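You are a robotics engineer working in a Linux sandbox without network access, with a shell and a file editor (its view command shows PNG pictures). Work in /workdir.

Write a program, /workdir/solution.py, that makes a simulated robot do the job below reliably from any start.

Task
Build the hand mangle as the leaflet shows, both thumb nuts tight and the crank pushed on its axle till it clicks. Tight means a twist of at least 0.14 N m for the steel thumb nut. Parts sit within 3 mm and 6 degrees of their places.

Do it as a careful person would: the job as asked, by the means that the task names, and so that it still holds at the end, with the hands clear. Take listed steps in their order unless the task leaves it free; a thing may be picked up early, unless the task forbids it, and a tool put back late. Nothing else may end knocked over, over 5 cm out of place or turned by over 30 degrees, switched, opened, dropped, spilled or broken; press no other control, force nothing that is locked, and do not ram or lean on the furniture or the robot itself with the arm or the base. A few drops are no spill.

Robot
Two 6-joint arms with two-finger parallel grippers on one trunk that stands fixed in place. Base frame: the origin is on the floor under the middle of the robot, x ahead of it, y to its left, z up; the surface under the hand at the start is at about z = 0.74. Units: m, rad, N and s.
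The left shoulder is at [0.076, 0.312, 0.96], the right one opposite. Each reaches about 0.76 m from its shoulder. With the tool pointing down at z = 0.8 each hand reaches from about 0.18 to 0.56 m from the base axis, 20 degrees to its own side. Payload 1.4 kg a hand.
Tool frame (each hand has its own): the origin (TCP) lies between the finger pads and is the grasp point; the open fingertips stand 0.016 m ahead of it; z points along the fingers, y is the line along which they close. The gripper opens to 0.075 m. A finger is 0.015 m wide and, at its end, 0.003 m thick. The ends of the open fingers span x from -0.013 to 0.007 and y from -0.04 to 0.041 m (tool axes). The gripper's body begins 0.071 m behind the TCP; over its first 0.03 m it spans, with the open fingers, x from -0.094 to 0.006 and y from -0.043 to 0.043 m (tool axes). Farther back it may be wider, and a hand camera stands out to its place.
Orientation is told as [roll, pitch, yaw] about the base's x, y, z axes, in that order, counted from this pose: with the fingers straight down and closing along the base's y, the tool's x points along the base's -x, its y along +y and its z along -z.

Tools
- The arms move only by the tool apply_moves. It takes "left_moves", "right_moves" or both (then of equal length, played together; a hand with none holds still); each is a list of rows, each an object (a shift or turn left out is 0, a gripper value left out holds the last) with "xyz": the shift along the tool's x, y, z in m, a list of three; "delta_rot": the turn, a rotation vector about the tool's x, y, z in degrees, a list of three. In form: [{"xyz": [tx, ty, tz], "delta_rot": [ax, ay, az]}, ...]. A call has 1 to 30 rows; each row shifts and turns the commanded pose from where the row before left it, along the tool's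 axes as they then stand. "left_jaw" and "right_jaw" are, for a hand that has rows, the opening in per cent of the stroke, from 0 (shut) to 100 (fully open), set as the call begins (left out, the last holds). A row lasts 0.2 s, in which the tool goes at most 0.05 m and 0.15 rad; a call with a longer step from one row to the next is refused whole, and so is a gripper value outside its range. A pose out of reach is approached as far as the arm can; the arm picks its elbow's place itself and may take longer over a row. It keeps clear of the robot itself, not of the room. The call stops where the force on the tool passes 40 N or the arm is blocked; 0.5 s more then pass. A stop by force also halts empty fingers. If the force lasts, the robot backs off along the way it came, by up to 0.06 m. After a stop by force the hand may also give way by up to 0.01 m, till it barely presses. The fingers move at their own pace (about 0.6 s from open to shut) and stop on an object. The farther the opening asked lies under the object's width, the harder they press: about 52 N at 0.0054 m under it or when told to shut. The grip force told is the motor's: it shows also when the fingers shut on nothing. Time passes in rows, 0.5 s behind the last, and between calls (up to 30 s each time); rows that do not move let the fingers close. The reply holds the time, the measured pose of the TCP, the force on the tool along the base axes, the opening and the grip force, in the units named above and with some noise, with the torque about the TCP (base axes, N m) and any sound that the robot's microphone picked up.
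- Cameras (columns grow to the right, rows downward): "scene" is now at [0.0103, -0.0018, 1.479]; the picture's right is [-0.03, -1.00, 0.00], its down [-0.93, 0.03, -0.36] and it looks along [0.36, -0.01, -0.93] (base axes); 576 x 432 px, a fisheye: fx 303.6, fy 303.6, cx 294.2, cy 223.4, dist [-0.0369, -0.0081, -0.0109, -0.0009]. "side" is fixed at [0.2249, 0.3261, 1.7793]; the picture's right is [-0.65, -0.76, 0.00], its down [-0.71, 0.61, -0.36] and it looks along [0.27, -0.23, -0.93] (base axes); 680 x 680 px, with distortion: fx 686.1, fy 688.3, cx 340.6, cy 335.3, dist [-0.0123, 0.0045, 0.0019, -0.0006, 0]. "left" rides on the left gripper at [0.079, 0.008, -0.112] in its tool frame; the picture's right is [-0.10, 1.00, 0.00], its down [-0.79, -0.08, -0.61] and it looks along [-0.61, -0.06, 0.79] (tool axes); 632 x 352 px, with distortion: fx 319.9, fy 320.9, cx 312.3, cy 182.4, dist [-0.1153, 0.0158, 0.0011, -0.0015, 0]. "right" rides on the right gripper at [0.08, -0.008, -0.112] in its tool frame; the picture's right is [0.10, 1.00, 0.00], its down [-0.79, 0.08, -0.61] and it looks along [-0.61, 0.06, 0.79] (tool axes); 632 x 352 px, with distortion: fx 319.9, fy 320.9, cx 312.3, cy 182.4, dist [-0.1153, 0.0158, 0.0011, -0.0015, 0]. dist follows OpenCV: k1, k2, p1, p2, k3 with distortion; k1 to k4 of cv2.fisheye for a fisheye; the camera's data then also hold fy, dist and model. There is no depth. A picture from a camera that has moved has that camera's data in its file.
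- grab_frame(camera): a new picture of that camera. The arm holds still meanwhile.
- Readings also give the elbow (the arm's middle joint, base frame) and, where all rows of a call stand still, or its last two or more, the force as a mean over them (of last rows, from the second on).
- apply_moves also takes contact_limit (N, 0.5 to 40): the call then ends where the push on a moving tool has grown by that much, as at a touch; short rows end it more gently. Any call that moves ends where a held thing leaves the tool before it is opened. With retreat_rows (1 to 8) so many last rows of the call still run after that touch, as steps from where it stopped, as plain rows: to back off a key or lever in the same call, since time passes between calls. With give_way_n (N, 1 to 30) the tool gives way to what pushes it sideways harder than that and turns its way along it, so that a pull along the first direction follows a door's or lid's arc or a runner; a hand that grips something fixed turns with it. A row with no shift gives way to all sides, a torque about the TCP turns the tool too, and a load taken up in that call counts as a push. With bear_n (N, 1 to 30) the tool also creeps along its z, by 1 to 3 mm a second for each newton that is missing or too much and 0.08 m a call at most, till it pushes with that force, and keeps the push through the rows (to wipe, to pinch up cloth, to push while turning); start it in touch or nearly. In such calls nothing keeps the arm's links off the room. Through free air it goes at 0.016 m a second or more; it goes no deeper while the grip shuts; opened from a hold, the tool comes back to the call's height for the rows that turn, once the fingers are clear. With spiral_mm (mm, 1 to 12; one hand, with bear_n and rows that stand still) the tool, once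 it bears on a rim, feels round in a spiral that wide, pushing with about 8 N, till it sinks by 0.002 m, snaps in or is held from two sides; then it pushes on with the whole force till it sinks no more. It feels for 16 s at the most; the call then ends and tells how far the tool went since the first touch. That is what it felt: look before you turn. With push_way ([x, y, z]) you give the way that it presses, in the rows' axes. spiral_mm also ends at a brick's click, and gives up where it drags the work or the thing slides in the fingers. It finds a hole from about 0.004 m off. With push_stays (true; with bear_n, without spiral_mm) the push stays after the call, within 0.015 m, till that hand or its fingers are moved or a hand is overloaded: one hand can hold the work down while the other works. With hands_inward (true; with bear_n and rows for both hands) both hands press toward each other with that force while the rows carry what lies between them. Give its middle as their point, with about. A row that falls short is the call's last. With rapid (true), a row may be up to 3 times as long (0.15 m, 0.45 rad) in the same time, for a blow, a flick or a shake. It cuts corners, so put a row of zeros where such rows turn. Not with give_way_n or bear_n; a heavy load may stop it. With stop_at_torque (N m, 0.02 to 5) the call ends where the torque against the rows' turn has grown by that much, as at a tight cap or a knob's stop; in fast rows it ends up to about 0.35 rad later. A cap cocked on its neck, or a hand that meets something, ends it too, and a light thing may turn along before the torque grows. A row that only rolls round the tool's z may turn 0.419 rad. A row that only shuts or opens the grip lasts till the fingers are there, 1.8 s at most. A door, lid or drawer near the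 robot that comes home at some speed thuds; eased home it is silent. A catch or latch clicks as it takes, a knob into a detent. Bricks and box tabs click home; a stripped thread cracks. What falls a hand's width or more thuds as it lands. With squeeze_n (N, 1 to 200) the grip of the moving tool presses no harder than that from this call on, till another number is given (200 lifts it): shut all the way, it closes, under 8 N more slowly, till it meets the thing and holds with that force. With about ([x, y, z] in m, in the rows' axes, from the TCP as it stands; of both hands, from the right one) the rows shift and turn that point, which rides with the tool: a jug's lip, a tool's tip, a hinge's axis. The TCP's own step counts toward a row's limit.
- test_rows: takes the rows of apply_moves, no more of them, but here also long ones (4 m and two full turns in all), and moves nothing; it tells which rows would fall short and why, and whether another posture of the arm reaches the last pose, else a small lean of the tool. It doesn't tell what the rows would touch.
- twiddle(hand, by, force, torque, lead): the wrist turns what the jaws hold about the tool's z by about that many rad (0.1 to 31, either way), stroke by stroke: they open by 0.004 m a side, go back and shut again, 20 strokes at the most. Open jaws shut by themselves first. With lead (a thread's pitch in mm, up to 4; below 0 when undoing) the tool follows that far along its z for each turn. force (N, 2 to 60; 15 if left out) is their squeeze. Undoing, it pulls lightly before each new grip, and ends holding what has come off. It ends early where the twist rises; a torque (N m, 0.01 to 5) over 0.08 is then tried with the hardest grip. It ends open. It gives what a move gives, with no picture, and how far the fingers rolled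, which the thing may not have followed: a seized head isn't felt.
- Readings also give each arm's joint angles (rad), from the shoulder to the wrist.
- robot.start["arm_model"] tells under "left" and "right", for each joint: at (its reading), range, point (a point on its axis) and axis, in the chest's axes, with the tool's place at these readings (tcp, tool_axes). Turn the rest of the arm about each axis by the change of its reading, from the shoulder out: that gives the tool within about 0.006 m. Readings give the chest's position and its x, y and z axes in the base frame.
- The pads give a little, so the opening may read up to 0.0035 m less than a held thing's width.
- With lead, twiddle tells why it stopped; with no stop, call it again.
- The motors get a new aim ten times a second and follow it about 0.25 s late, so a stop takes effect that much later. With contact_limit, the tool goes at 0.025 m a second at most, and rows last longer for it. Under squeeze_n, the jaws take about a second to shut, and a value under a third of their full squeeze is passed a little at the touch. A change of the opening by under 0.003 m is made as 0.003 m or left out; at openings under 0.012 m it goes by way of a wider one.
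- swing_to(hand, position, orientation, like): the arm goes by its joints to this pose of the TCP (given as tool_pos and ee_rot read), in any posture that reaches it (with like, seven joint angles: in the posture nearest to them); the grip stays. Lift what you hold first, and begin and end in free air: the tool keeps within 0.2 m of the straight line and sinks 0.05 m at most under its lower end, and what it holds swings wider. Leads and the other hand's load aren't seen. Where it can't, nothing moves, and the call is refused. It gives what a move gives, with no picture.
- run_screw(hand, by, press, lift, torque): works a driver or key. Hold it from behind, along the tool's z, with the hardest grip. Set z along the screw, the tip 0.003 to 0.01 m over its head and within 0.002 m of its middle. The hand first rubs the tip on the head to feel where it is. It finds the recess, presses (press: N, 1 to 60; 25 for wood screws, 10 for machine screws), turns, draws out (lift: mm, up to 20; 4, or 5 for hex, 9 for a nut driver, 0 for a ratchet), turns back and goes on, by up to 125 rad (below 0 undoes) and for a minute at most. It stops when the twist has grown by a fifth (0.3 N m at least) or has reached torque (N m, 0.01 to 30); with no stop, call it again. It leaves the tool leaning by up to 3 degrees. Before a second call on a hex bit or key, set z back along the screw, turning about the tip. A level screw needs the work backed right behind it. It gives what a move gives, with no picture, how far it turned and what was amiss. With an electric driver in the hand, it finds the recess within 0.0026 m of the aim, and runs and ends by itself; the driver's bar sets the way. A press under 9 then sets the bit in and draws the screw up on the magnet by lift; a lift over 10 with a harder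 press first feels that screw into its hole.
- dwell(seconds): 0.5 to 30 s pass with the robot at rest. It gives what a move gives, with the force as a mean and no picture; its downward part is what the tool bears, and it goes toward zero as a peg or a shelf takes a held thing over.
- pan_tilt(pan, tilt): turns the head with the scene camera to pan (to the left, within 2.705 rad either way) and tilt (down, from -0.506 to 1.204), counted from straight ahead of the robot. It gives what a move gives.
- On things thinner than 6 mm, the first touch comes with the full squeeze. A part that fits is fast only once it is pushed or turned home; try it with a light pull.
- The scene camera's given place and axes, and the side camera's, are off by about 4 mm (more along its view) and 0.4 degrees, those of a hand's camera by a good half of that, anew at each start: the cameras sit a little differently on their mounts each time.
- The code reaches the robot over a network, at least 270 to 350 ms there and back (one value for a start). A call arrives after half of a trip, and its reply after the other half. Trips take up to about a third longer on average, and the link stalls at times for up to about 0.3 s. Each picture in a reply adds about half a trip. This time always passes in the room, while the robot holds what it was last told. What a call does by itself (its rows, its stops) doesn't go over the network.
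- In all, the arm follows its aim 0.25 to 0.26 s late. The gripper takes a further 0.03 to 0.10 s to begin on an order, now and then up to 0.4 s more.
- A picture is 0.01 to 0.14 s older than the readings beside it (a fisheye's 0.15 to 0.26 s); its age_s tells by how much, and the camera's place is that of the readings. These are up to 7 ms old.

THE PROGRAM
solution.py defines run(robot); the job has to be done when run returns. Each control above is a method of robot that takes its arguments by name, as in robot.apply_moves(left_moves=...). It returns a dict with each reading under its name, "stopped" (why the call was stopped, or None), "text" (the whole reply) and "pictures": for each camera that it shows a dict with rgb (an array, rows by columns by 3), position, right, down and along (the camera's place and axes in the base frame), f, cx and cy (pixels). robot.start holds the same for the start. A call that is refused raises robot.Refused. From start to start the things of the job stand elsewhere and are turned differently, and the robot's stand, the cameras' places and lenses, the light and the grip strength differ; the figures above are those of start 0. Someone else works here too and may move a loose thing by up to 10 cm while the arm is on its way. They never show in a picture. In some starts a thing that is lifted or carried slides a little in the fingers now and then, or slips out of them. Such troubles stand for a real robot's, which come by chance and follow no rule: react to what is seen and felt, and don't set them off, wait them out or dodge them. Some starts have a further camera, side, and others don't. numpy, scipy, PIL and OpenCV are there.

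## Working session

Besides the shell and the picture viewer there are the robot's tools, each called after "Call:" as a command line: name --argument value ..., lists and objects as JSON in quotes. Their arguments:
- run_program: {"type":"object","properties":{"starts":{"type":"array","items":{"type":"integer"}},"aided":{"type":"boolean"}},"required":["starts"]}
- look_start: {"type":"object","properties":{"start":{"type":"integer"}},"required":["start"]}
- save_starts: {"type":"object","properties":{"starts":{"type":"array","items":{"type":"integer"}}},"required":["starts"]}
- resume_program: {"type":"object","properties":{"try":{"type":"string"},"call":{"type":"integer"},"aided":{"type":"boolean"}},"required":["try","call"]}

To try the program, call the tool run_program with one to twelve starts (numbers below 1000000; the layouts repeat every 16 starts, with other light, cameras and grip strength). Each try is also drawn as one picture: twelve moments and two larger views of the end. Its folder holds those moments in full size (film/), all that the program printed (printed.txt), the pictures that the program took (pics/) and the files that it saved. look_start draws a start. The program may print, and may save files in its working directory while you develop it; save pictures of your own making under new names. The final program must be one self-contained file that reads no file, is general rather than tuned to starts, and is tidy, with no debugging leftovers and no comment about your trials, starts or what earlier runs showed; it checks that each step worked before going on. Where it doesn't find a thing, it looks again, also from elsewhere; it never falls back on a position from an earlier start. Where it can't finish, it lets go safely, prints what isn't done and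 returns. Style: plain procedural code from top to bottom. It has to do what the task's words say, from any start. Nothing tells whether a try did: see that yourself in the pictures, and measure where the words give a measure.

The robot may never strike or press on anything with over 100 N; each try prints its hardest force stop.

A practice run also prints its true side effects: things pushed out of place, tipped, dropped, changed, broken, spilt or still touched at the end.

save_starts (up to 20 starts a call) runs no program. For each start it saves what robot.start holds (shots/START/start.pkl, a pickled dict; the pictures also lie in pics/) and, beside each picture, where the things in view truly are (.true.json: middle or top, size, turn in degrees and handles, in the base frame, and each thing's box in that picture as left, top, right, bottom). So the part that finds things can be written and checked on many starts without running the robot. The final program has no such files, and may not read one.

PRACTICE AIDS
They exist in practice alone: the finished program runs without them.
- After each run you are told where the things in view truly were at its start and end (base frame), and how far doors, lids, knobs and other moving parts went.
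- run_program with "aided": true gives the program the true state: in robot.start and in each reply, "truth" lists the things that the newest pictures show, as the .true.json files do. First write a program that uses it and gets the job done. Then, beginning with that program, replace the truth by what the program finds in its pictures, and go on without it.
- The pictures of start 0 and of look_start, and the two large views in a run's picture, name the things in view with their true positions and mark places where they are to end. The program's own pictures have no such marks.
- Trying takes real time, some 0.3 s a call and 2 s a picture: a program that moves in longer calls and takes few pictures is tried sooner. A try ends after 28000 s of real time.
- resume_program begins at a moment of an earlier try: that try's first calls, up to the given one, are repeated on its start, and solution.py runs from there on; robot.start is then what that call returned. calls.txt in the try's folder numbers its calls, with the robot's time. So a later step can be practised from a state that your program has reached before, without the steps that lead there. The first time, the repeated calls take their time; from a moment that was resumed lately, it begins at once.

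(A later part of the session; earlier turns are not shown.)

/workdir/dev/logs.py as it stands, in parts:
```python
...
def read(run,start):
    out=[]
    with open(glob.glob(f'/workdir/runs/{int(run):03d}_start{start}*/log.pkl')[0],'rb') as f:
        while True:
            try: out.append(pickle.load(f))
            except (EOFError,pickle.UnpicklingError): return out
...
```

```bash
cd /workdir; cat src/d_spotting.py; cat dev/x_second.py; cat dev/harness.py
```

```text
# ---------------------------------------------------------------- spotting things by colour and outline

# Red over green, blue over green and brightness, as logarithms against the board's brown: mean and spread.
COLOURS = dict(
    brown=((0, 0, -.1), (.07, .09, .4)), wood=((-.05, -.14, .5), (.09, .1, .3)), red=((.78, 0, 0), (.2, .16, .6)),
    brass=((.15, -.75, 0), (.16, .27, .6)), black=((-.19, .16, -.9), (.09, .09, .4)),
    steel=((-.24, .18, .4), (.09, .09, .6)), grey=((-.25, .2, .2), (.09, .09, .4)),
    cream=((-.23, .08, .85), (.08, .09, .25)),
    blue=((-.65, .6, 0), (.2, .2, .6)), green=((-.72, -.08, -.3), (.2, .15, .6)))
ON_FLAT = np.array([1, 1, .05, .05, .05, 1])
BEARINGS = unit(np.random.default_rng(0).normal(size=(6000, 3)))
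BEARINGS = BEARINGS[peaks(np.zeros(len(BEARINGS)), BEARINGS, .17, 400)]
templates = {}


def evenly(weights, count):
    total = np.cumsum(weights)
    return np.searchsorted(total, (np.arange(count) + .5) / count * total[-1])


def template(kind):
    """For each bearing: points on the shape's visible edges, on its main colour and just around it, with directions."""
    if kind not in templates:
        body, rng, rows = SHAPES[kind], np.random.default_rng(0), []
        colour, E = body['pieces'][0]['colour'], body['edges']
        faces = np.concatenate([c['faces'] for c in body['pieces'] if c['colour'] == colour])
        normals = np.cross(faces[:, 1] - faces[:, 0], faces[:, 2] - faces[:, 0])
        chosen = evenly(np.linalg.norm(normals, axis=1), 400)
        surface, normals = np.einsum('ni,nij->nj', rng.dirichlet([1, 1, 1], 400), faces[chosen]), unit(normals[chosen])
        normals *= np.sign(outside(body['pieces'], surface + 1e-4 * normals))[:, None]
        cloud = rng.choice(SKIN[kind], 300) + rng.normal(size=(300, 3)) * 4 * MM
        for eye in body['mid'] + .25 * BEARINGS:
            posed = [(body, shift(-eye))]
            i = facing_edges(body, eye)
            i = i[~hidden(E[i, :3] - eye, posed)]
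            i = i[evenly(edge_weight(E[i], eye) * E[i, 14] * np.linalg.norm(np.cross(E[i, 3:6], unit(E[i, :3] - eye)), axis=1), 56)]
            j = evenly(~hidden(surface - eye, posed) * np.abs(normals @ unit(eye - body['mid'])) + 1e-9, 16)
            rows.append(np.vstack([E[i, :3], surface[j], cloud[evenly(~hidden(3 * (cloud - eye), posed), 16)],
                                   E[i, 3:6], unit(E[i, 6:9] + E[i, 9:12]), normals[j]]))
        H = ConvexHull(body['V'])
        sides = np.diff(H.points[H.simplices], axis=1)
        area = np.linalg.norm(np.cross(sides[:, 0], sides[:, 1]), axis=1)
        templates[kind] = dict(points=np.array(rows, np.float32), colour=colour, feet=H.equations[evenly(area, 200), :3],
                               skin=skin(body['pieces'], max(3, body['radius'] / MM / 8)))
    return templates[kind]


def tint(pic, colour):
    """How likely each pixel is to have that colour rather than the board's or the table's."""
    if 'shades' not in pic:
        r, g, b = np.log(cv2.GaussianBlur(np.float32(pic['rgb']), (0, 0), .8) + 10).transpose(2, 0, 1)
        shades = np.dstack([r - g, b - g, (r + g + b) / 3])
        C = move(inv(camera(pic)), grid(np.arange(-240, 95, 10), np.arange(-375, 355, 10), [0]) * MM)
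        C = C[in_picture(pic, C)]
        C = C[~hidden(C, bodies(pic).values())]
        if len(C) > 20:
            world['brown'] = np.median(sample(shades, project(pic, C)), axis=0)
        pic['shades'] = np.float16(shades - world['brown'])
    shades, likely = np.float32(pic['shades']), {}
    for name in {colour, 'brown', 'wood'}:
        mean, sigma = np.float32(COLOURS[name])
        likely[name] = np.exp(np.square(shades - mean) @ (-.5 / sigma ** 2))
    return likely[colour] / (sum(likely.values()) + .02)


def ground_spots(pic):
    """Every other pixel, where its ray meets the work's level, how far off, and whether a part could lie there."""
    if 'spots' not in pic:
        rows, columns = pic['rgb'].shape[:2]
        uv, view = grid(np.arange(0, rows, 2), np.arange(0, columns, 2))[:, ::-1], camera(pic)
        C = np.c_[(uv - [pic['cx'], pic['cy']]) / pic['f'], np.ones(len(uv))]
        for _ in range(6):
            C[:, :2] += (uv - project(pic, C)) / pic['f']
        depth = (view[2, 3] - .01) / np.maximum(-C @ view[2, :3], 1e-3)
        spots = move(view, C * depth[:, None])
        possible = (np.abs(move(inv(table()), spots)[:, :2] + [.025, 0]) < [.285, .56]).all(1) & (depth < .5)
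        possible &= ~hidden(C * depth[:, None], [(dict(pieces=[LEAFLET]), inv(view) @ table())])
        on_board = ground_gaps(move(view, C * (depth * view[2, 3] / (view[2, 3] - .01))[:, None])) < .005
        masks = [cv2.resize(np.uint8(mask.reshape(-1, columns // 2)), (columns, rows)) for mask in (possible, on_board)]
        pic['spots'] = np.int16(uv), np.float32(spots), np.float32(depth), *masks
    return pic['spots']


def unclaimed(pic, colour, but, lying=True):
    """Two maps of a colour's tint where no known shape accounts for it; the second also leaves out the table's."""
    claimed = np.zeros(pic['rgb'].shape[:2], np.uint8)
    alike = dict(steel=('grey', 'cream', 'black'), grey=('steel', 'cream', 'black'), brass=('wood',)).get(colour, ()) + (colour,)
    for name, (body, M) in bodies(pic).items():
        for c in body['pieces'] if name != but and name not in lost() else ():
            C = move(M, np.vstack([c['V'], c['faces'].mean(1)]))
            if (c['colour'] in alike or name == 'palm' or name in FINGER_NAMES) and C[:, 2].min() > 0:
                cv2.fillConvexPoly(claimed, cv2.convexHull(project(pic, C).clip(-4000, 4000).astype(np.int32)), 1)
    possible, on_board = ground_spots(pic)[3:]
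    tinted = tint(pic, colour) * (possible if lying else 1) * (127 - 102 * cv2.dilate(claimed, np.ones((5, 5))))
    return np.pad(np.uint8([tinted, tinted * (on_board if colour == 'wood' else 1)]), ((0, 0), (1, 1), (1, 1)))


def posed_template(pic, kind, M):
    """For poses M in the camera's frame: the template's points, its edges' directions and the points' weights."""
    M = M.astype(np.float32)
    rows = template(kind)['points'][((inv(M)[:, :3, 3] - SHAPES[kind]['mid']) @ BEARINGS.T).argmax(1)]
    rows = rows @ M[:, :3, :3].transpose(0, 2, 1)
    return rows[:, :88] + M[:, None, :3, 3], rows[:, 88:144], lit(rows[:, 144:] @ pic['up'])


def likeness(pic, kind, M, colours, width):
    """For poses M in the camera's frame: how well edges are found, and the colour within and around the shape."""
    C, along, weights = posed_template(pic, kind, M)
    normal = (along * C[:, :56, 2:] - C[:, :56] * along[..., 2:])[..., 1::-1] * np.float32([1, -1])
    uv = project(pic, C)
    return (support(widened(pic, width), direction_bins(normal), uv[:, :56], weights[:, :56] if template(kind)['colour'] in GLOSSY else None),
            support(colours, 0, uv[:, 56:72], weights[:, 56:]), support(colours, 1, uv[:, 72:]))


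def ground_gaps(P):
    """The height of points over table, board or base."""
    x, y = P[..., 0] / MM, P[..., 1] / MM
    on_board = (x > BOARD_X[0]) & (x < BOARD_X[1]) & (y > BOARD_Y[0]) & (y < BOARD_Y[1])
    return P[..., 2] - np.where((x > -75) & (x < 44) & (np.abs(y) < 129), BASE_TOP, np.where(on_board, 0, TABLE_Z)) * MM


def settled(kind, T, eye, points):
    """The poses T moved along the line of sight until they rest on the ground."""
    sight = move(T, SHAPES[kind]['mid']) - eye
    for _ in range(2):
        T = shift(sight * (ground_gaps(move(T, points)).min(1) / np.maximum(-sight[:, 2], .02)).clip(-.5, .5)[:, None]) @ T
    return T


def wobble(kind, T):
    """How far a pose is from resting on points all round its middle (m)."""
    P = move(T, template(kind)['skin'])
    gaps, aside = ground_gaps(P), (P - P.mean(0)) @ turns(EZ, 12)[:, :3, 0].T
    return (np.abs(gaps)[:, None] + .5 * np.maximum(-aside, 0)).min(0).max()


def usual_foot(kind):
    return EX if kind == 'crank' else -EZ


def usualness(kind, T, flat):
    return flat * np.where(T[..., 2, :3] @ usual_foot(kind) < -.99, .12, .05)


def scattered(pic, kind, colours, count, rng):
    """Resting poses drawn where the picture has the shape's colour, and which of them lie flat."""
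    body = SHAPES[kind]
    uv, spots, depth = ground_spots(pic)[:3]
    blobs = np.stack([cv2.blur((.4 * colours[0] + .6 * colours[1]) / 127, (size, size)) for size in (9, 15, 25, 41)])
    weight = blobs[np.digitize(min(body['radius'], .02) * pic['f'] / depth, (12, 20, 32)), uv[:, 1] + 1, uv[:, 0] + 1]
    if weight.max() < .25:
        return None, None
    spots = spots[evenly((weight * (weight > .2)) ** 3 * np.minimum(depth, .5) ** 2, count)]
    flat = rng.random(count) < (.35 if body['radius'] < .03 else .9)
    feet = np.where(flat[:, None], rng.choice(template(kind)['feet'], count), unit(rng.normal(size=(count, 3))))
    feet[flat & (rng.random(count) < .5)] = usual_foot(kind)
    axis = unit(np.cross(feet, -EZ) + 1e-9 * EX)
    R = turn(EZ, rng.uniform(0, 2 * np.pi, count)) @ spin(axis * np.arccos(-feet[:, 2:].clip(-1, 1)))
    anchor = rng.choice(SKIN[kind], count) if body['radius'] > .03 else body['mid']
    return shift(spots) @ R @ shift(-anchor), flat


def bred(pic, kind, view, T, freedom, colours, rng, resting):
    """Breeds poses, each free along the axes it is given in, toward those that look like the picture."""
    body = SHAPES[kind]
    points = template(kind)['skin']
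    points = points[ConvexHull(points).vertices][:60] if resting else None
    for width in (11, 9, 7, 5, 5, 3):
        T = settled(kind, T, view[:3, 3], points) if resting else T
        edges, within, around = np.hstack([likeness(pic, kind, batch, colours, width)
                                           for batch in np.array_split(inv(view) @ T, len(T) // 500 + 1)])
        score = edges + .4 * within - .3 * around + .4 * usualness(kind, T, freedom[:, 3] == 0)
        mids, size = move(T, body['mid']), body['radius']
        best = peaks(score, np.c_[mids / size, T[:, :3, 2], np.abs(T[:, :3, 0]), freedom[:, 3]], width / 40, 24)
        if width > 3:
            best = np.repeat(best, 50)
            step = width / 3 * np.linalg.norm(mids[best] - view[:3, 3], axis=1)[:, None] / pic['f']
            x = rng.normal(size=(len(best), 6)) * step * np.r_[1, 1, 1, np.ones(3) * 1.5 / size] * freedom[best]
            x[::50] = 0
            T, freedom = shift(mids[best]) @ twist(x) @ shift(-mids[best]) @ T[best], freedom[best]
    return T[best[:8]], freedom[best[:8]]


def judged(pic, name, M, doubt, colours):
    """Fits a thing from the guess M. Returns the pose, a rating (about 1 if it is there) and that rating's weight."""
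    kind, others = KINDS[name], {key: item for key, item in bodies(pic).items() if key not in (name, *lost())}
    M, match, amount = fit_one(pic, SHAPES[kind], M, doubt, others)
    C, along, weights = (part[0] for part in posed_template(pic, kind, M[None]))
    uv, clear = project(pic, C), in_picture(pic, C) & ~hidden(C * .97, others.values())
    within = support(colours, 0, uv[56:72], weights[56:] * clear[56:72] + 1e-3)
    around = support(colours, 1, uv[72:], clear[72:] + 1e-3)
    return M, match + .4 * within - .3 * around, clear[:56].mean() ** 2 * min(np.sqrt(amount / 60), 1.5)


def spot(pic, name, colours):
    """The likeliest resting places of a thing in a picture: (rating, pose, spread, bonus for a likely pose)."""
    kind, view, rng = KINDS[name], camera(pic), np.random.default_rng(0)
    T, flat = scattered(pic, kind, colours, 14000, rng)
    if T is None:
        return []
    found = []
    for T, freedom in zip(*bred(pic, kind, view, T, np.where(flat[:, None], [1, 1, 0, 0, 0, 1], 1.), colours, rng, True)):
        flat = freedom[3] == 0
        sigma = spread(2, 2 / SHAPES[kind]['radius']) * (ON_FLAT if flat else 1)
        M, rating, weight = judged(pic, name, inv(view) @ T, own_doubt(kind, T, sigma), colours)
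        T = settled(kind, (view @ M)[None], view[:3, 3], template(kind)['skin'])[0]
        bonus = usualness(kind, T, flat) - np.clip(30 * (wobble(kind, T) - .0015), 0, .15)
        found.append(((rating + bonus - .7) * weight, T, sigma, bonus))
    return found


def discover(name, pictures):
    """Takes a thing to lie where the pictures speak for it most, if anywhere. Returns the weight of their word."""
    kind, options = KINDS[name], []
    things.pop(name, None)
    colours = [unclaimed(pic, template(kind)['colour'], name) for pic in pictures]
    for pic, tinted in zip(pictures, colours):
        if name not in pic:
            pic[name] = spot(pic, name, tinted)
        options += [option for option in pic[name] if option[0] > -.05]
    others = [(shape_of(other), own_pose(other)) for other, thing in things.items() if not thing['hand']]
    options = [option for option in options if clearance(option[1], balls(SKIN[kind], 0), others, .001) > -.004]
    if not options:
        return 0
    places = np.array([np.r_[move(T, SHAPES[kind]['mid']) * 50, T[:3, 2], np.abs(T[:3, 0])] for rating, T, sigma, bonus in options])
    votes = []
    for i in peaks(np.array([option[0] for option in options]), places, .12, 10):
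        rating, T, sigma, bonus = options[i]
        fits = [judged(pic, name, inv(camera(pic)) @ T, own_doubt(kind, T, sigma / 2), tinted) for pic, tinted in zip(pictures, colours)]
        votes.append((sum((rating + bonus - .7) * weight for M, rating, weight in fits), T, sigma))
    vote, T, sigma = max(votes, key=lambda option: option[0])
    if vote > .05:
        put(name, T, sigma)
    return vote


def retrace(pic, name, sigma, least=.15):
    """Searches round a thing's believed pose for a better one, if enough of it is in view.
    Returns its rating and that rating's weight."""
    kind, thing, rng = KINDS[name], things[name], np.random.default_rng(0)
    colours, T = unclaimed(pic, template(kind)['colour'], name, False), own_pose(name)
    view = T @ inv(bodies(pic)[name][1])
    M, rating, weight = judged(pic, name, inv(view) @ T, own_doubt(kind, T, spread(.3, 3)), colours)
    if weight < least:
        return rating, weight
    mid = move(T, SHAPES[kind]['mid'])
    trials = about(mid, twist(rng.normal(size=(5000, 6)) * sigma)) @ T
    freedom = np.tile(sigma / np.repeat([sigma[:3].max(), sigma[3:].max()], 3), (len(trials), 1))
    for guess in bred(pic, kind, view, trials, freedom, colours, rng, False)[0][:4]:
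        fit = judged(pic, name, inv(view) @ guess, own_doubt(kind, guess, sigma / 4), colours)
        if fit[1] > max(rating + .08, .55) and fit[2] > .6 * weight:
            M, rating, weight = fit
            put(name, view @ M, sigma / 5, thing['hand'], thing['seat'])
    return rating, weight


def loose():
    return [name for name, thing in things.items() if not thing['hand'] and thing['seat'] is None and name != 'base']


def look(robot, hand):
    """Takes a picture with a hand and learns from it. A loose thing that is not where it was is sought, or forgotten."""
    pic = digest(take_picture(robot, hand))
    if pic['sound']:
        album[:] = album[-11:] + [pic]
        for name in loose():
            match, amount = pic['matches'].get(name, (1, 0))
            if match < .45 and amount > 12:
                rating, weight = retrace(pic, name, spread(4, 4 / shape_of(name)['radius']) * ON_FLAT, .35)
                if rating < .65 and weight > .5:
                    album[:], T = [pic], own_pose(name)
                    if discover(name, album) < .2:
                        put(name, T, spread(2, 2 / shape_of(name)['radius']) * ON_FLAT)
                        if rating < .45:
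                            del things[name]
    return pic




def screw_on(robot, name, step, plan):
    hand = plan['hand']
    mark('nut', name=name, step=step, plan=plan)
    play(robot, {hand: pushing(hand, tool(hand), -3 * EZ)})
    check_grip(robot, hand, name)
    say('nut gap', gap_left(name, step, plan) * 1e3)
    for k in range(4):
        r = note(robot.twiddle(hand=hand, by=31, force=15, torque=.25, lead=1))
        say('twiddle', r['stopped'], [l for l in r['text'].split('\n') if not l.startswith(('left', 'right', 'chest', 'head', 'time'))], tool(hand)[:3, 3] * 1e3)
        lose_aim(hand)
        look(robot, hand)
        say('truth', true_of(name))
        if 'twist' in r['text'] or r['stopped']:
            break
    plan['drop'] = .004
    release(robot, name, step, plan)
    things[name]['seat'] = SEATS[step][1]
    return True


def run(robot):
    try:
        whole(robot)
    except TimeUp:
        pass


def whole(robot):
    robot = Spy(robot)
    R = resume() if RESUME else dict(what='begin')
    work = inv(at(440, 28, 751) @ turn(EZ, -6 * DEG))
    if R['what'] == 'begin':
        begin(robot.start)
        play(robot, {h: between([arms[h]['q'], raised(arms[h]['q'], .1), park_pose(h)], np.r_[.5, np.linspace(1, 2, 14), 2, 2]) for h in SIDE})
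        find_board(robot)
        survey(robot)
        say('missing', find_missing(robot))
        for name in sorted(loose(), key=lambda n: -shape_of(n)['radius']):
            persist(robot, 4, gather, name, stand() @ inv(work))
        say('missing', find_missing(robot))
        world['home'] = stand()
    if R['what'] in ('begin', 'drag'):
        mark('drag')
        if not persist(robot, 2, drag_board, work, .006):
            return
        robot.grab_frame(camera='scene')
        say('board', untwist(DEV['board']) * 1e3)
    if R['what'] == 'nut':
        screw_on(robot, R['name'], R['step'], R['plan'])
        R['step'] += 1
    for step in range(R.get('step', 0), len(SEATS)):
        mark('step', step=step)
        if not persist(robot, 3, try_step, step):
            say('GAVE UP', step)
            break
    else:
        if R['what'] != 'home':
            mark('crank', step=len(SEATS))
            robot.dwell(seconds=3)
            view(robot, hub_face(), .2, ['right'])
            say('crank', true_of('crank'))
            say('PRESS', persist(robot, 1, press_crank), true_of('crank'))
        mark('home', step=len(SEATS))
        persist(robot, 2, drag_board, world['home'], .004)
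        for hand in SIDE:
            travel(robot, hand, park_pose(hand))
    mark('end')


# ================= dev harness (never in the final program)
import pickle, copy, time as _time, os, json, traceback
np.set_printoptions(precision=1, suppress=True, linewidth=200)
TimeUp = type('TimeUp', (Exception,), {})
DEV = dict(began=_time.time(), minutes=60, calls=0, time=0, log=None, truth=None)


def _state():
    return dict(world=world, things=things, arms=arms)


def record(kind, **data):
    if DEV['log'] is None:
        DEV['log'] = open('log.pkl', 'wb')
    pickle.dump(dict(kind=kind, call=DEV['calls'], time=DEV['time'], **data), DEV['log'])
    DEV['log'].flush()


class Spy:
    def __init__(self, robot):
        self.robot, self.start, self.Refused = robot, robot.start, robot.Refused
        record('start', reply=robot.start)

    def __getattr__(self, name):
        def call(**k):
            if _time.time() - DEV['began'] > DEV['minutes'] * 60:
                say('OUT OF TIME')
                raise TimeUp()
            r = getattr(self.robot, name)(**k)
            DEV['calls'] += 1
            DEV['time'] = r.get('time', DEV['time'])
            if name == 'grab_frame':
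                DEV['truth'] = r.get('truth')
                for t in DEV['truth'] or []:
                    if t['name'] == 'pressure bar' and abs(t['centre'][2] - .766) < .0015 and 'bar' in things and not things['bar']['hand'] and not DEV.get('bar_moved'):
                        DEV['board'] = shift(t['centre']) @ turn(EZ, ((t['yaw'] + 180) % 180 - 90) * DEG) @ at(190, 10, -15)
            DEV['bar_moved'] = DEV.get('bar_moved') or 'bar' in things and things['bar']['hand']
            if name == 'grab_frame':
                record('picture', reply=r, state=_state(), camera=k['camera'])
            else:
                record('move', name=name, reply=r, aims={h: a['aim'] for h, a in arms.items()},
                       options={a: b for a, b in k.items() if not a.endswith('_moves')},
                       rows={a: b for a, b in k.items() if a.endswith('_moves')})
            if r.get('heard'):
                say('HEARD', r['heard'])
            if r.get('stopped'):
                say('STOPPED', name, r['stopped'])
            return r
        return call


def say(*a):
    print(f"[{DEV['calls']} {DEV['time']:.0f}s]", *a, file=open("say.txt", "a"))


TRUE_NAMES = dict(pan='drip pan', frame='side frame', lower_bearing='lower bearing', upper_bearing='upper bearing', buffer='rubber buffer',
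                  lower_roller='lower roller', upper_roller='upper roller', bar='pressure bar', apron='feed apron', nut='steel thumb nut', crank='mangle crank')


def true_of(name):
    """the nearest true thing of that kind, in the board's frame"""
    T = DEV['truth'] or []
    if 'board' not in DEV or name not in things:
        return None
    c = [(move(inv(DEV['board']), np.array(t['centre'])), t) for t in T if t['name'] == TRUE_NAMES.get(KINDS[name])]
    if not c:
        return None
    p, t = min(c, key=lambda o: np.linalg.norm(o[0] - middle(name)))
    return f"true {p * 1e3} yaw {t['yaw']} tilt {t['tilt']} est-true {(middle(name) - p) * 1e3}"


def _watch(name, after):
    inner = globals()[name]

    def outer(*a, **k):
        try:
            r = inner(*a, **k)
        except Stopped as e:
            if not getattr(e, 'said', False):
                say('Stopped in', name, e)
                e.said = True
            raise
        try:
            after(r, *a, **k)
        except Exception as e:
            say('watch failed', name, repr(e))
        return r
    globals()[name] = outer


def _lateral(name, step, plan):
    T = seating(name, step, plan)
    m = miss(plan['hand'], T, leading_points(name, T))
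    return m.mean(0) * 1e3, round(np.linalg.norm(np.cross(m, way_in(KINDS[name])), axis=1).max() * 1e3, 1)


def _lean(T):
    return round(np.degrees(np.arccos(-T[2, 2])))


_watch('find', lambda r, robot, name: say('find', name, r, r and middle(name) * 1e3, true_of(name)))
_watch('direct_plan', lambda p, name, step, later=None: say('PLAN', step, name, p['hand'], 'score %.2f' % p['score'], 'w %.0f' % (p['width'] * 1e3), 'drop', p['drop'], 'lean', _lean(own_pose(name) @ p['take']), _lean(p['goal'])))
_watch('staging_plan', lambda p, name, step, later=None: say('STAGE', name, middle(name) * 1e3, 'up', own_pose(name)[2, :3], p and (p['hand'], round(p['score'], 1), p['rest'][:3, 3] * 1e3, p['rest'][2, :3], _lean(own_pose(name) @ p['take']), _lean(p['goal']))))
_watch('come_to', lambda r, robot, hand, name, plan: r or say(' come_to failed', name, name in things and middle(name) * 1e3))
_watch('pick', lambda r, robot, name, plan: say(' pick', r, 'o %.1f' % (arms[plan['hand']]['opening'] * 1e3)))
_watch('lay_down', lambda r, robot, name, plan: say(' laid', name in things and middle(name) * 1e3, true_of(name)))
_watch('retrace', lambda r, pic, name, sigma, least=.15: r[1] > least and say(' retrace', name, np.array(r) * 10))
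_watch('line_up', lambda r, robot, name, step, plan, nudge: say(' lined', nudge * 1e3, *_lateral(name, step, plan), true_of(name)))
_watch('sink', lambda r, robot, name, step, plan, end: say(' sink %.1f' % (r * 1e3), *_lateral(name, step, plan)))
_watch('release', lambda r, robot, name, step, plan: say(' RELEASE', name, r, r and round(displacement(name) * 1e3, 1), true_of(name)))
_watch('drag_board', lambda r, robot, goal, tol: say('DRAG', r, board_error(goal) * 1e3, untwist(inv(stand())) * 1e3, true_of('base'), DEV.get('board', np.eye(4))[:3, 3] * 1e3))
_watch('haul', lambda r, robot, grips, step, forces: say(' haul', np.array(list(forces.values())), *[miss(h, grips[h], PINCH_AT * EZ) * 1e3 for h in SIDE], untwist(inv(stand()))[[0, 1, 5]] * 1e3, [_lean(tool(h)) for h in SIDE]))
_watch('sits', lambda r, robot, hand, name, sigma: r or say(' does not sit', name, round(displacement(name) * 1e3, 1), middle(name) * 1e3, true_of(name)))
_watch('try_step', lambda *a: None)
_watch('gather', lambda *a: None)
_watch('free_hands', lambda *a: say('freed'))


RESUME = None


def mark(what, **data):
    record('mark', state=_state(), what=what, dev={k: DEV[k] for k in ('board', 'bar_moved') if k in DEV}, **data)


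def resume():
    for k, v in RESUME['state'].items():
        globals()[k].clear()
        globals()[k].update(v)
    DEV.update(RESUME['dev'], calls=RESUME['call'])
    return RESUME
```

```bash
cd /workdir; ls; ls runs 2>/dev/null | tail -20; cat dev/logs.py dev/sub.py dev/mkresume.py dev/s.sh mk; ps aux --sort=-%cpu | head -8
```

```text
__pycache__
dev
mk
pics
runs
shots
solution.py
src
start0
v
009_start3
009_start7
010_start1
010_start7
011_start1
011_start7
012_start1
012_start7
013_start1
013_start12
013_start2
013_start3
013_start5
013_start7
014_start1
014_start12
014_start2
014_start3
014_start5
014_start7
import pickle,glob,numpy as np,copy
import sol
def read(run,start):
    out=[]
    with open(glob.glob(f'/workdir/runs/{int(run):03d}_start{start}*/log.pkl')[0],'rb') as f:
        while True:
            try: out.append(pickle.load(f))
            except (EOFError,pickle.UnpicklingError): return out
def restore(state):
    for k,v in copy.deepcopy(state).items():
        d=getattr(sol,k);d.clear();d.update(v)
class Tape:
    """hands recorded pictures to take_picture"""
    def __init__(s,rec=None): s.rec=rec
    def grab_frame(s,camera): return s.rec['reply']
    def pan_tilt(s,**k): return s.last
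    def dwell(s,**k): return s.last
def replay(L):
    """re-runs the belief over a survey log; yields each hand picture before it is digested"""
    sol.begin(L[0]['reply']);tape=Tape()
    for rec in L[1:]:
        if rec['kind']=='move':
            sol.note(rec['reply']);tape.last=rec['reply']
            for h,a in rec['aims'].items(): sol.arms[h]['aim']=a
        elif rec['kind']=='picture':
            tape.rec=rec
            if rec['camera']=='scene': sol.find_board(tape)
            else: yield sol.take_picture(tape,rec['camera'])
NAMES={'drip pan':'pan','side frame':'frame','lower bearing':'lower_bearing','upper bearing':'upper_bearing','rubber buffer':'buffer','lower roller':'lower_roller','upper roller':'upper_roller','pressure bar':'bar','feed apron':'apron','steel thumb nut':'nut','mangle crank':'crank'}
def layout(s):
    """true middles on the board at the start: (kind, middle, yaw, tilt), and the board origin"""
    import json
    out=[]
    for f in glob.glob(f'/workdir/shots/{s%16}/pics/*.true.json'):
        for t in json.load(open(f))['things']:
            if t['name'] in NAMES and not any(o['centre']==t['centre'] for o in out): out.append(t)
    o=np.array([t['centre'] for t in out if t['name']=='pressure bar'][0])+[.19,.01,-.015]
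    return [(NAMES[t['name']],np.array(t['centre'])-o,t['yaw'],t['tilt']) for t in out],o
def sub(path, old, new):
    path='/workdir/'+path
    s=open(path).read(); assert s.count(old)==1,(path,old,s.count(old)); open(path,'w').write(s.replace(old,new))
def cut(path, first, upto, new):
    """replace from the text first up to (not including) the text upto"""
    path='/workdir/'+path
    s=open(path).read(); assert s.count(first)==1,(path,first,s.count(first)); a=s.index(first); b=s.index(upto,a+1) if upto else len(s); open(path,'w').write(s[:a]+new+s[b:])
"""mkresume.py run start [call]: lists the marks of a run, or writes dev/resume.py holding the state of the mark at that call"""
import sys,pickle,base64,zlib,logs
L=[r for r in logs.read(sys.argv[1],sys.argv[2]) if r['kind']=='mark']
if len(sys.argv)<4:
    print([(r['call'],r['what'],r.get('step')) for r in L])
else:
    r=[r for r in L if r['call']==int(sys.argv[3])][-1]
    open('resume.py','w').write("\nimport base64, zlib\nRESUME = pickle.loads(zlib.decompress(base64.b64decode(%r)))\n"%base64.b64encode(zlib.compress(pickle.dumps(r))))
    print(r['call'],r['what'],r.get('step'))
#!/bin/bash
# s.sh run start [from-call]
grep -v -E "haul|\] find .* True" /workdir/runs/$1_start$2/say.txt | awk -v a=${3:-0} '{n=substr($1,2)+0; if (n>=a) print}' | sed -E 's/np\.float64//g; s/array//g; s/ +/ /g; s/\[ /[/g; s/ \]/]/g' | cut -c1-200
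#!/bin/bash
# ./mk [dev files...]: solution.py = src/*.py (+ dev files); dev/sol.py = src only, for offline tests
cd /workdir
cat src/*.py > dev/sol.py
cat src/*.py "$@" > solution.py
python3 -m py_compile solution.py && wc -l solution.py
USER       PID %CPU %MEM    VSZ   RSS TTY      STAT START   TIME COMMAND
root      5591  0.4  0.0      0     0 ?        I    06:01   0:22 [kdamond.0]
root         1  0.3  0.3  65912 13928 ?        S<Ll Dec29   1:53 /process_api --firecracker-init --addr 0.0.0.0:2024 --max-ws-buffer-size 32768 --block-local-connections --log-vsock-port 5002 --control-vsock-port 5001 --listen-vsock-port 2024 --tcp-readiness-only --auth-required
root        51  0.3  0.0      0     0 ?        S    Dec29   1:48 [kswapd0]
root      5396  0.0  0.0      0     0 ?        I<   05:52   0:04 [kworker/1:2H-kblockd]
root     10123  0.0  0.0      0     0 ?        I    07:21   0:00 [kworker/0:2-virtio_vsock]
root        26  0.0  0.0      0     0 ?        I<   Dec29   0:06 [kworker/1:0H-kblockd]
```

```bash
cd /workdir/dev; cat > t_p.py <<'E'
import sys,logs,numpy as np,collections
for s in sys.argv[2:]:
    L=logs.read(sys.argv[1],s); t=0; rows=0; n=collections.Counter(); extra=collections.Counter(); prev=None
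    for r in L:
        if r['kind']=='move':
            k=max([len(v) for v in r['rows'].values()] or [0]); rows+=k; n[r['name']]+=1
            d=r['time']-t-k*.2-.5-.4; extra['after '+str(prev)]+=d; t=r['time']; prev='move'
        elif r['kind']=='picture': n['pic']+=1; prev='pic'
    print(s,'time %.0f'%t,'rows %.0f s'%(rows*.2),dict(n),{k:round(v) for k,v in extra.items()})
E
python3 t_p.py 14 1 2 7 12; ls -la --time-style=full-iso ../runs/014_start12 | head; ls -la --time-style=full-iso ../runs/014_start12/pics | sed -n '4,6p;$p'; ./s.sh 014 12 | head -120
```

```text
1 time 723 rows 418 s {'apply_moves': 229, 'pan_tilt': 1, 'dwell': 3, 'pic': 81, 'swing_to': 2} {'after None': 0, 'after move': 0, 'after pic': 94}
2 time 2027 rows 1168 s {'apply_moves': 650, 'pan_tilt': 1, 'dwell': 3, 'pic': 252} {'after None': 0, 'after move': -1, 'after pic': 271}
7 time 1767 rows 1024 s {'apply_moves': 575, 'pan_tilt': 1, 'dwell': 4, 'pic': 266, 'swing_to': 1} {'after None': 0, 'after move': -11, 'after pic': 231}
12 time 1490 rows 842 s {'apply_moves': 493, 'pan_tilt': 1, 'dwell': 3, 'pic': 202} {'after None': 0, 'after move': 0, 'after pic': 202}
total 199088
drwxr-xr-x  4 agent agent      4096 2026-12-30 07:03:10.631697754 +0000 .
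drwxr-xr-x 47 agent agent      4096 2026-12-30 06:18:24.143569323 +0000 ..
-rw-r--r--  1 agent agent     16665 1970-01-01 00:00:00.000000000 +0000 calls.txt
drwxr-xr-x  2 agent agent      4096 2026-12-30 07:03:10.215697734 +0000 film
-rw-r--r--  1 agent agent   1340268 1970-01-01 00:00:00.000000000 +0000 film.png
-rw-r--r--  1 agent agent 202333082 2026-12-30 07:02:27.157625867 +0000 log.pkl
drwxr-xr-x  2 agent agent     20480 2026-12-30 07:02:20.027790902 +0000 pics
-rw-r--r--  1 agent agent         0 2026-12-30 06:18:05.652529621 +0000 printed.txt
-rw-r--r--  1 agent agent     14916 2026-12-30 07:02:27.157625867 +0000 say.txt
-rw-r--r-- 1 agent agent    278 1970-01-01 00:00:00.000000000 +0000 000_left.json
-rw-r--r-- 1 agent agent 350337 1970-01-01 00:00:00.000000000 +0000 000_left.png
-rw-r--r-- 1 agent agent    276 1970-01-01 00:00:00.000000000 +0000 000_right.json
-rw-r--r-- 1 agent agent 232581 1970-01-01 00:00:00.000000000 +0000 756_right.png
[27 81s] missing []
[27 81s] STAGE pan [41.4 -377. 9.] up [-0. 0. 1.] ('right', (6.0), ([-8., -330., 0.]), ([0., 0., 1.]), 30, 30)
[33 98s] pick True o 2.2
[35 101s] retrace pan [9.7 4.7]
[42 113s] retrace apron [4.4 4.]
[42 113s] laid [-6. -329.5 9.] true [-10. -329. 9.] yaw 178.0 tilt 0 est-true [4. -0.5 -0.]
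[42 113s] STAGE apron [1.1 -254.7 27.8] up [-0. -0. 1.] ('right', (6.6), ([-136., -170., 0.]), ([0., 0., 1.]), 30, 30)
[45 120s] retrace apron [5.8 5.9]
[45 120s] come_to failed apron [1.7 -247.9 27.8]
[45 120s] pick False o 54.0
[45 120s] STAGE apron [1.7 -247.9 27.8] up [0. -0. 1.] ('right', (6.6), ([-136., -170., 0.]), ([0., 0., 1.]), 30, 30)
[51 134s] pick True o 39.8
[53 137s] retrace pan [8.2 15.]
[53 137s] retrace apron [4.7 5.1]
[59 148s] laid [-135.7 -172.4 27.8] true [-139. -160. 22.] yaw -2.0 tilt 68 est-true [3.3 -12.4 5.8]
[59 148s] STAGE upper_bearing_1 [-249.2 -58.9 13.9] up [-0. 0. 1.] ('right', (6.4), ([-200., -266., 0.]), ([0., 0., 1.]), 0, 0)
[66 170s] pick True o 25.1
[74 184s] retrace apron [2.4 3.9]
[74 184s] laid [-199.8 -267.6 13.9] true [-199. -266. 14.] yaw 180.0 tilt 0 est-true [-0.8 -1.6 -0.1]
[74 184s] STAGE upper_bearing_2 [-264.5 54.9 8.1] up [0. 0.6 0.8] ('left', (6.4), ([-136., 150., 0.]), ([0., 0., 1.]), 36, 10)
[81 210s] pick True o 25.1
[89 224s] laid [-137.3 150.1 13.9] true [-137. 150. 14.] yaw -120.0 tilt 0 est-true [-0.3 0.1 -0.1]
[89 224s] STAGE lower_bearing_2 [-246.6 189.6 9.3] up [-0. 0. 1.] ('left', (6.4), ([-104., 214., 0.]), ([0., 0., 1.]), 0, 0)
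[95 242s] pick True o 25.6
[103 256s] laid [-104.4 215.6 9.4] true [-104. 216. 9.] yaw -180.0 tilt 0 est-true [-0.4 -0.4 0.4]
[103 256s] STAGE buffer_2 [-169.9 -401.1 -0.8] up [0.1 1. -0.2] ('right', (5.5), ([56., -170., 0.]), ([0., 0., 1.]), 11, 50)
[110 281s] pick True o 15.5
[118 298s] retrace buffer_2 [12.1 8.5]
[118 298s] laid [49.3 -173.8 8.1] true [50. -173. 8.] yaw 11.0 tilt 0 est-true [-0.7 -0.8 0.1]
[118 298s] missing []
[127 327s] retrace pan [10.4 12.]
[153 373s] DRAG True 3.7008980514493346 [442.4 26.9 751.6 -0. 0. -113.] None [449. 30.1 751.]
[154 373s] board [449. 30.1 751. 0. 0. -104.7]
[154 373s] PLAN 0 pan right score 0.93 w 2 drop 0.0 lean 10 10
[161 393s] pick True o 2.2
[163 399s] retrace pan [8.1 4.1]
[165 403s] retrace pan [7. 5.]
[174 420s] lined [0. 0. 0.] [-0.3 -1.7 8.] 1.7 true [1.4 -4. 45.] yaw -96.0 tilt 2 est-true [-1.7 2.5 -6.]
[175 423s] sink -0.8 [-0.8 -2.2 -0.8] 2.4
[184 442s] retrace apron [1.2 12.1]
[184 442s] retrace pan [8.7 4.7]
[185 442s] RELEASE pan True 2.4 true [1.5 -5. 34.] yaw -96.0 tilt 2 est-true [-0.9 4.9 -4.2]
[185 442s] PLAN 1 frame_1 left score 1.27 w 16 drop 0.0 lean 20 20
[191 463s] pick True o 15.5
[197 475s] lined [0. 0. 0.] [-0.5 0.4 141.4] 0.7 true [1.9 96.6 209.] yaw -96.0 tilt 0 est-true [-2.2 1. 1.4]
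[203 489s] sink 0.8 [-0.6 -0.1 0.8] 0.7
[207 494s] RELEASE frame_1 True 0.7 true [0.9 96.5 69.] yaw -96.0 tilt 0 est-true [-1.4 0.8 0.4]
[207 494s] PLAN 2 frame_2 left score 1.23 w 16 drop 0.0 lean 40 40
[213 511s] pick True o 15.5
[221 528s] lined [0. 0. 0.] [-0.2 0.1 142.9] 0.3 true [2.2 -97.4 208.] yaw 84.0 tilt 4 est-true [-2.6 0.5 3.9]
[223 532s] sink 143.3 [-0.2 -0.1 142.3] 0.2
[234 552s] lined [0.9 0. 0.] [0.2 -0.2 141.9] 0.4 true [0.3 -98.6 208.] yaw 84.0 tilt 3 est-true [-0.3 1.3 3.]
[236 556s] sink 143.4 [-0.3 -0.4 142.5] 0.6
[239 560s] lined [0.6 1.2 0.] [0.7 1.3 142.] 1.5 true [1.1 -96.5 208.] yaw 84.0 tilt 3 est-true [-0.6 0.9 3.]
[241 564s] sink 143.1 [0.6 1.8 142.2] 2.0
[248 576s] lined [-1.5 0.3 0.] [-2.3 0.8 139.4] 2.4 true [-1.8 -97.8 204.] yaw 84.0 tilt 2 est-true [-0.6 1.5 4.4]
[258 598s] sink 1.7 [-0.6 1. -0.2] 1.3
[262 603s] RELEASE frame_2 True 1.0 true [0.2 -97.6 69.] yaw 84.0 tilt 0 est-true [-0.6 0.7 0.3]
[262 603s] PLAN 3 lower_bearing_2 left score 1.08 w 26 drop 0.0 lean 40 40
[268 622s] pick True o 25.3
[274 634s] lined [0. 0. 0.] [0.7 -0.1 76.4] 0.7 true [-0.1 96.4 130.] yaw -96.0 tilt 0 est-true [0.7 0.7 -0.3]
[278 643s] sink -0.1 [-0.4 -0.1 -0.1] 0.5
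[282 648s] RELEASE lower_bearing_2 True 0.6 true [-1.1 96.3 53.] yaw -96.0 tilt 0 est-true [0.6 0.6 0.3]
[282 648s] PLAN 4 lower_bearing_1 left score -5.18 w 26 drop 0.022 lean 20 20
[282 648s] STAGE lower_bearing_1 [-198.2 178.9 9.4] up [0. 0. 1.] ('left', (6.4), ([-200., 182., 0.]), ([0., 0., 1.]), 0, 0)
[288 667s] pick True o 25.6
[296 682s] laid [-201.3 181.9 9.4] true [-202. 180.8 9.] yaw -157.0 tilt 0 est-true [0.7 1.1 0.4]
[296 682s] PLAN 4 lower_bearing_1 right score 0.81 w 26 drop 0.022 lean 50 50
[304 708s] pick True o 25.6
[306 713s] retrace lower_bearing_1 [7.6 7.9]
[313 726s] lined [0. 0. 0.] [0.5 -0. 77.] 0.6 true [-7.9 -97.4 132.] yaw 84.0 tilt 3 est-true [8.3 0.8 -1.6]
[315 730s] sink 48.8 [2.9 -0.1 69.9] 3.1
[318 735s] retrace lower_bearing_1 [6.2 7.8]
[320 739s] retrace lower_bearing_1 [7.3 8.2]
[325 748s] retrace lower_bearing_1 [6.4 8.3]
[327 753s] retrace lower_bearing_1 [6.6 7.5]
[327 753s] lined [-0.9 0. 0.] [-2.4 -0.3 75.9] 2.4 true [-7.8 -98.4 130.] yaw 87.0 tilt 5 est-true [4.6 1.7 -0.8]
[329 758s] sink 49.1 [1.9 0.6 70.1] 2.1
[332 762s] retrace lower_bearing_1 [6.5 8.3]
[334 767s] retrace lower_bearing_1 [7.3 8.6]
[339 776s] lined [-0.6 0.3 0.] [-0.1 0.4 77.4] 0.4 true [0.1 -96.6 132.] yaw 85.0 tilt 12 est-true [-0.6 -0.3 -1.3]
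[346 791s] sink -0.7 [0.2 -1. 21.3] 1.0
[350 796s] RELEASE lower_bearing_1 True 0.9 true [-0.8 -97.7 54.] yaw 85.0 tilt 4 est-true [0.8 0.3 -0.2]
[350 796s] PLAN 5 lower_roller left score 1.28 w 34 drop 0.0 lean 10 14
[358 822s] pick True o 33.5
[366 839s] lined [0. 0. 0.] [0.2 0.8 61.9] 1.0 true [0. -0.1 126.] yaw 174.0 tilt 90 est-true [-0. 0.6 0.4]
[373 853s] sink 4.8 [-2.2 0.7 2.8] 2.4
[375 855s] retrace lower_roller [6.3 5.9]
[380 865s] sink 3.6 [-2.5 0. 1.6] 2.6
[382 867s] retrace lower_roller [8. 6.2]
[386 874s] sink -0.9 [-1. -5.1 -0.9] 5.3
[390 880s] RELEASE lower_roller True 1.3 true [-0.1 0.9 65.] yaw 174.0 tilt 91 est-true [-0.1 -0.5 -0.1]
[390 880s] PLAN 6 upper_roller left score 1.12 w 34 drop 0.0 lean 10 22
[396 897s] pick True o 33.5
[400 906s] retrace upper_roller [8.1 3.3]
[402 911s] retrace upper_roller [8.9 3.]
[405 916s] retrace upper_roller [8.2 3.]
[407 920s] lined [0. 0. 0.] [0.2 -0.9 27.3] 1.2 true [-2.2 -17.4 130.] yaw -6.0 tilt 90 est-true [2.4 5. -4.2]
[411 928s] sink 1.5 [0.3 -1.2 0.6] 1.2
[415 933s] RELEASE upper_roller True 1.6 true [-1.4 -15.3 99.] yaw -6.0 tilt 89 est-true [0.4 4.1 -0.1]
[415 933s] PLAN 7 upper_bearing_2 left score 0.99 w 26 drop 0.007 lean 10 10
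[421 950s] pick True o 25.1
[427 961s] lined [0. 0. 0.] [0.5 0.2 19.9] 0.5 true [-0.1 96.4 134.] yaw -96.0 tilt 0 est-true [0.3 1.1 0.2]
[429 966s] sink -1.4 [0.1 0.4 5.6] 0.4
[433 971s] RELEASE upper_bearing_2 True 0.9 true [-1.1 96.3 114.] yaw -98.0 tilt 1 est-true [0.9 1.4 0.3]
[433 971s] PLAN 8 upper_bearing_1 right score 0.80 w 26 drop 0.007 lean 0 0
[440 992s] pick True o 25.1
[446 1004s] lined [0. 0. 0.] [0.7 -0.3 18.] 0.8 true [0.2 -97.6 131.] yaw 84.0 tilt 0 est-true [0.2 0.4 1.3]
[448 1009s] sink 10.3 [0.9 0.8 16.3] 1.3
[451 1014s] lined [-0.6 0.3 0.] [-0.6 -0. 19.1] 0.6 true [-0.8 -97.7 132.] yaw 84.0 tilt 0 est-true [-0.1 1. 1.3]
[453 1018s] sink 8.4 [-0.6 -0.6 14.5] 0.9
[460 1031s] lined [0.3 1.2 0.] [0.7 0.8 20.9] 1.1 true [1.1 -96.5 134.] yaw 84.0 tilt 0 est-true [-0.5 0.4 1.1]
[462 1035s] sink 10.3 [-0.2 0.6 16.4] 0.7
[465 1040s] lined [-0.3 -1.5 0.] [0.2 -1.1 19.2] 1.2 true [0.3 -98.6 132.] yaw 84.0 tilt 0 est-true [-0.5 0.5 1.5]
[467 1044s] sink 10.2 [-0.3 -0.8 16.2] 1.0
[472 1053s] lined [-1.2 1.2 0.] [-0.8 1.8 20.5] 2.0 true [-1. -95.7 133.] yaw 84.0 tilt 0 est-true [-0. 0.5 1.7]
[474 1057s] sink 10.6 [-1.3 1.9 16.7] 2.3
[477 1062s] lined [-1.5 -0.6 0.] [-1.3 0. 19.2] 1.4 true [-0.8 -97.7 132.] yaw 84.0 tilt 0 est-true [-0.8 0.8 1.5]
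[479 1066s] sink 10.5 [-2.2 -0.5 16.6] 2.3
[486 1079s] lined [1.8 0. 0.] [2. -0.4 19.8] 2.1 true [2.3 -98.4 133.] yaw 84.0 tilt 0 est-true [-0.7 1.1 1.1]
```

```bash
cd /workdir/runs; for d in 012_* 013_* 014_*; do echo $d $(stat -c %y $d/printed.txt | cut -c12-19) $(stat -c %y $d/log.pkl | cut -c12-19) $(tail -1 $d/calls.txt | cut -c1-60) pics $(ls $d/pics/*.png | wc -l); done; head -5 014_start12/calls.txt; df -h /workdir | tail -1
```

```text
012_start1 03:24:15 03:48:03 371 837.7 s grab_frame pics 97
012_start7 03:24:15 04:28:54 1078 2326.1 s apply_moves pics 336
013_start1 05:51:05 05:52:05 pics 0
013_start12 05:51:05 05:52:38 pics 0
013_start2 05:51:06 05:52:09 pics 0
013_start3 05:51:25 05:52:25 pics 0
013_start5 05:51:24 05:52:18 pics 0
013_start7 05:51:06 05:52:46 pics 0
014_start1 06:18:06 06:39:33 316 723.0 s apply_moves pics 85
014_start12 06:18:05 07:02:27 699 1490.2 s apply_moves pics 206
014_start2 06:18:05 07:15:18 906 2026.7 s apply_moves pics 256
014_start3 06:18:06 06:42:51 398 1096.8 s grab_frame pics 137
014_start5 06:18:23 06:51:52 568 1712.5 s apply_moves pics 208
014_start7 06:18:24 07:06:33 847 1766.6 s apply_moves pics 270
1 4.1 s apply_moves
2 5.7 s pan_tilt
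3 7.0 s dwell
4 7.3 s grab_frame
5 12.9 s apply_moves
/dev/vda        252G  5.1G   77G   7% /tail: cannot open '013_start1/calls.txt' for reading: No such file or directory
ls: cannot access '013_start1/pics/*.png': No such file or directory
tail: cannot open '013_start12/calls.txt' for reading: No such file or directory
ls: cannot access '013_start12/pics/*.png': No such file or directory
tail: cannot open '013_start2/calls.txt' for reading: No such file or directory
ls: cannot access '013_start2/pics/*.png': No such file or directory
tail: cannot open '013_start3/calls.txt' for reading: No such file or directory
ls: cannot access '013_start3/pics/*.png': No such file or directory
tail: cannot open '013_start5/calls.txt' for reading: No such file or directory
ls: cannot access '013_start5/pics/*.png': No such file or directory
tail: cannot open '013_start7/calls.txt' for reading: No such file or directory
ls: cannot access '013_start7/pics/*.png': No such file or directory
```

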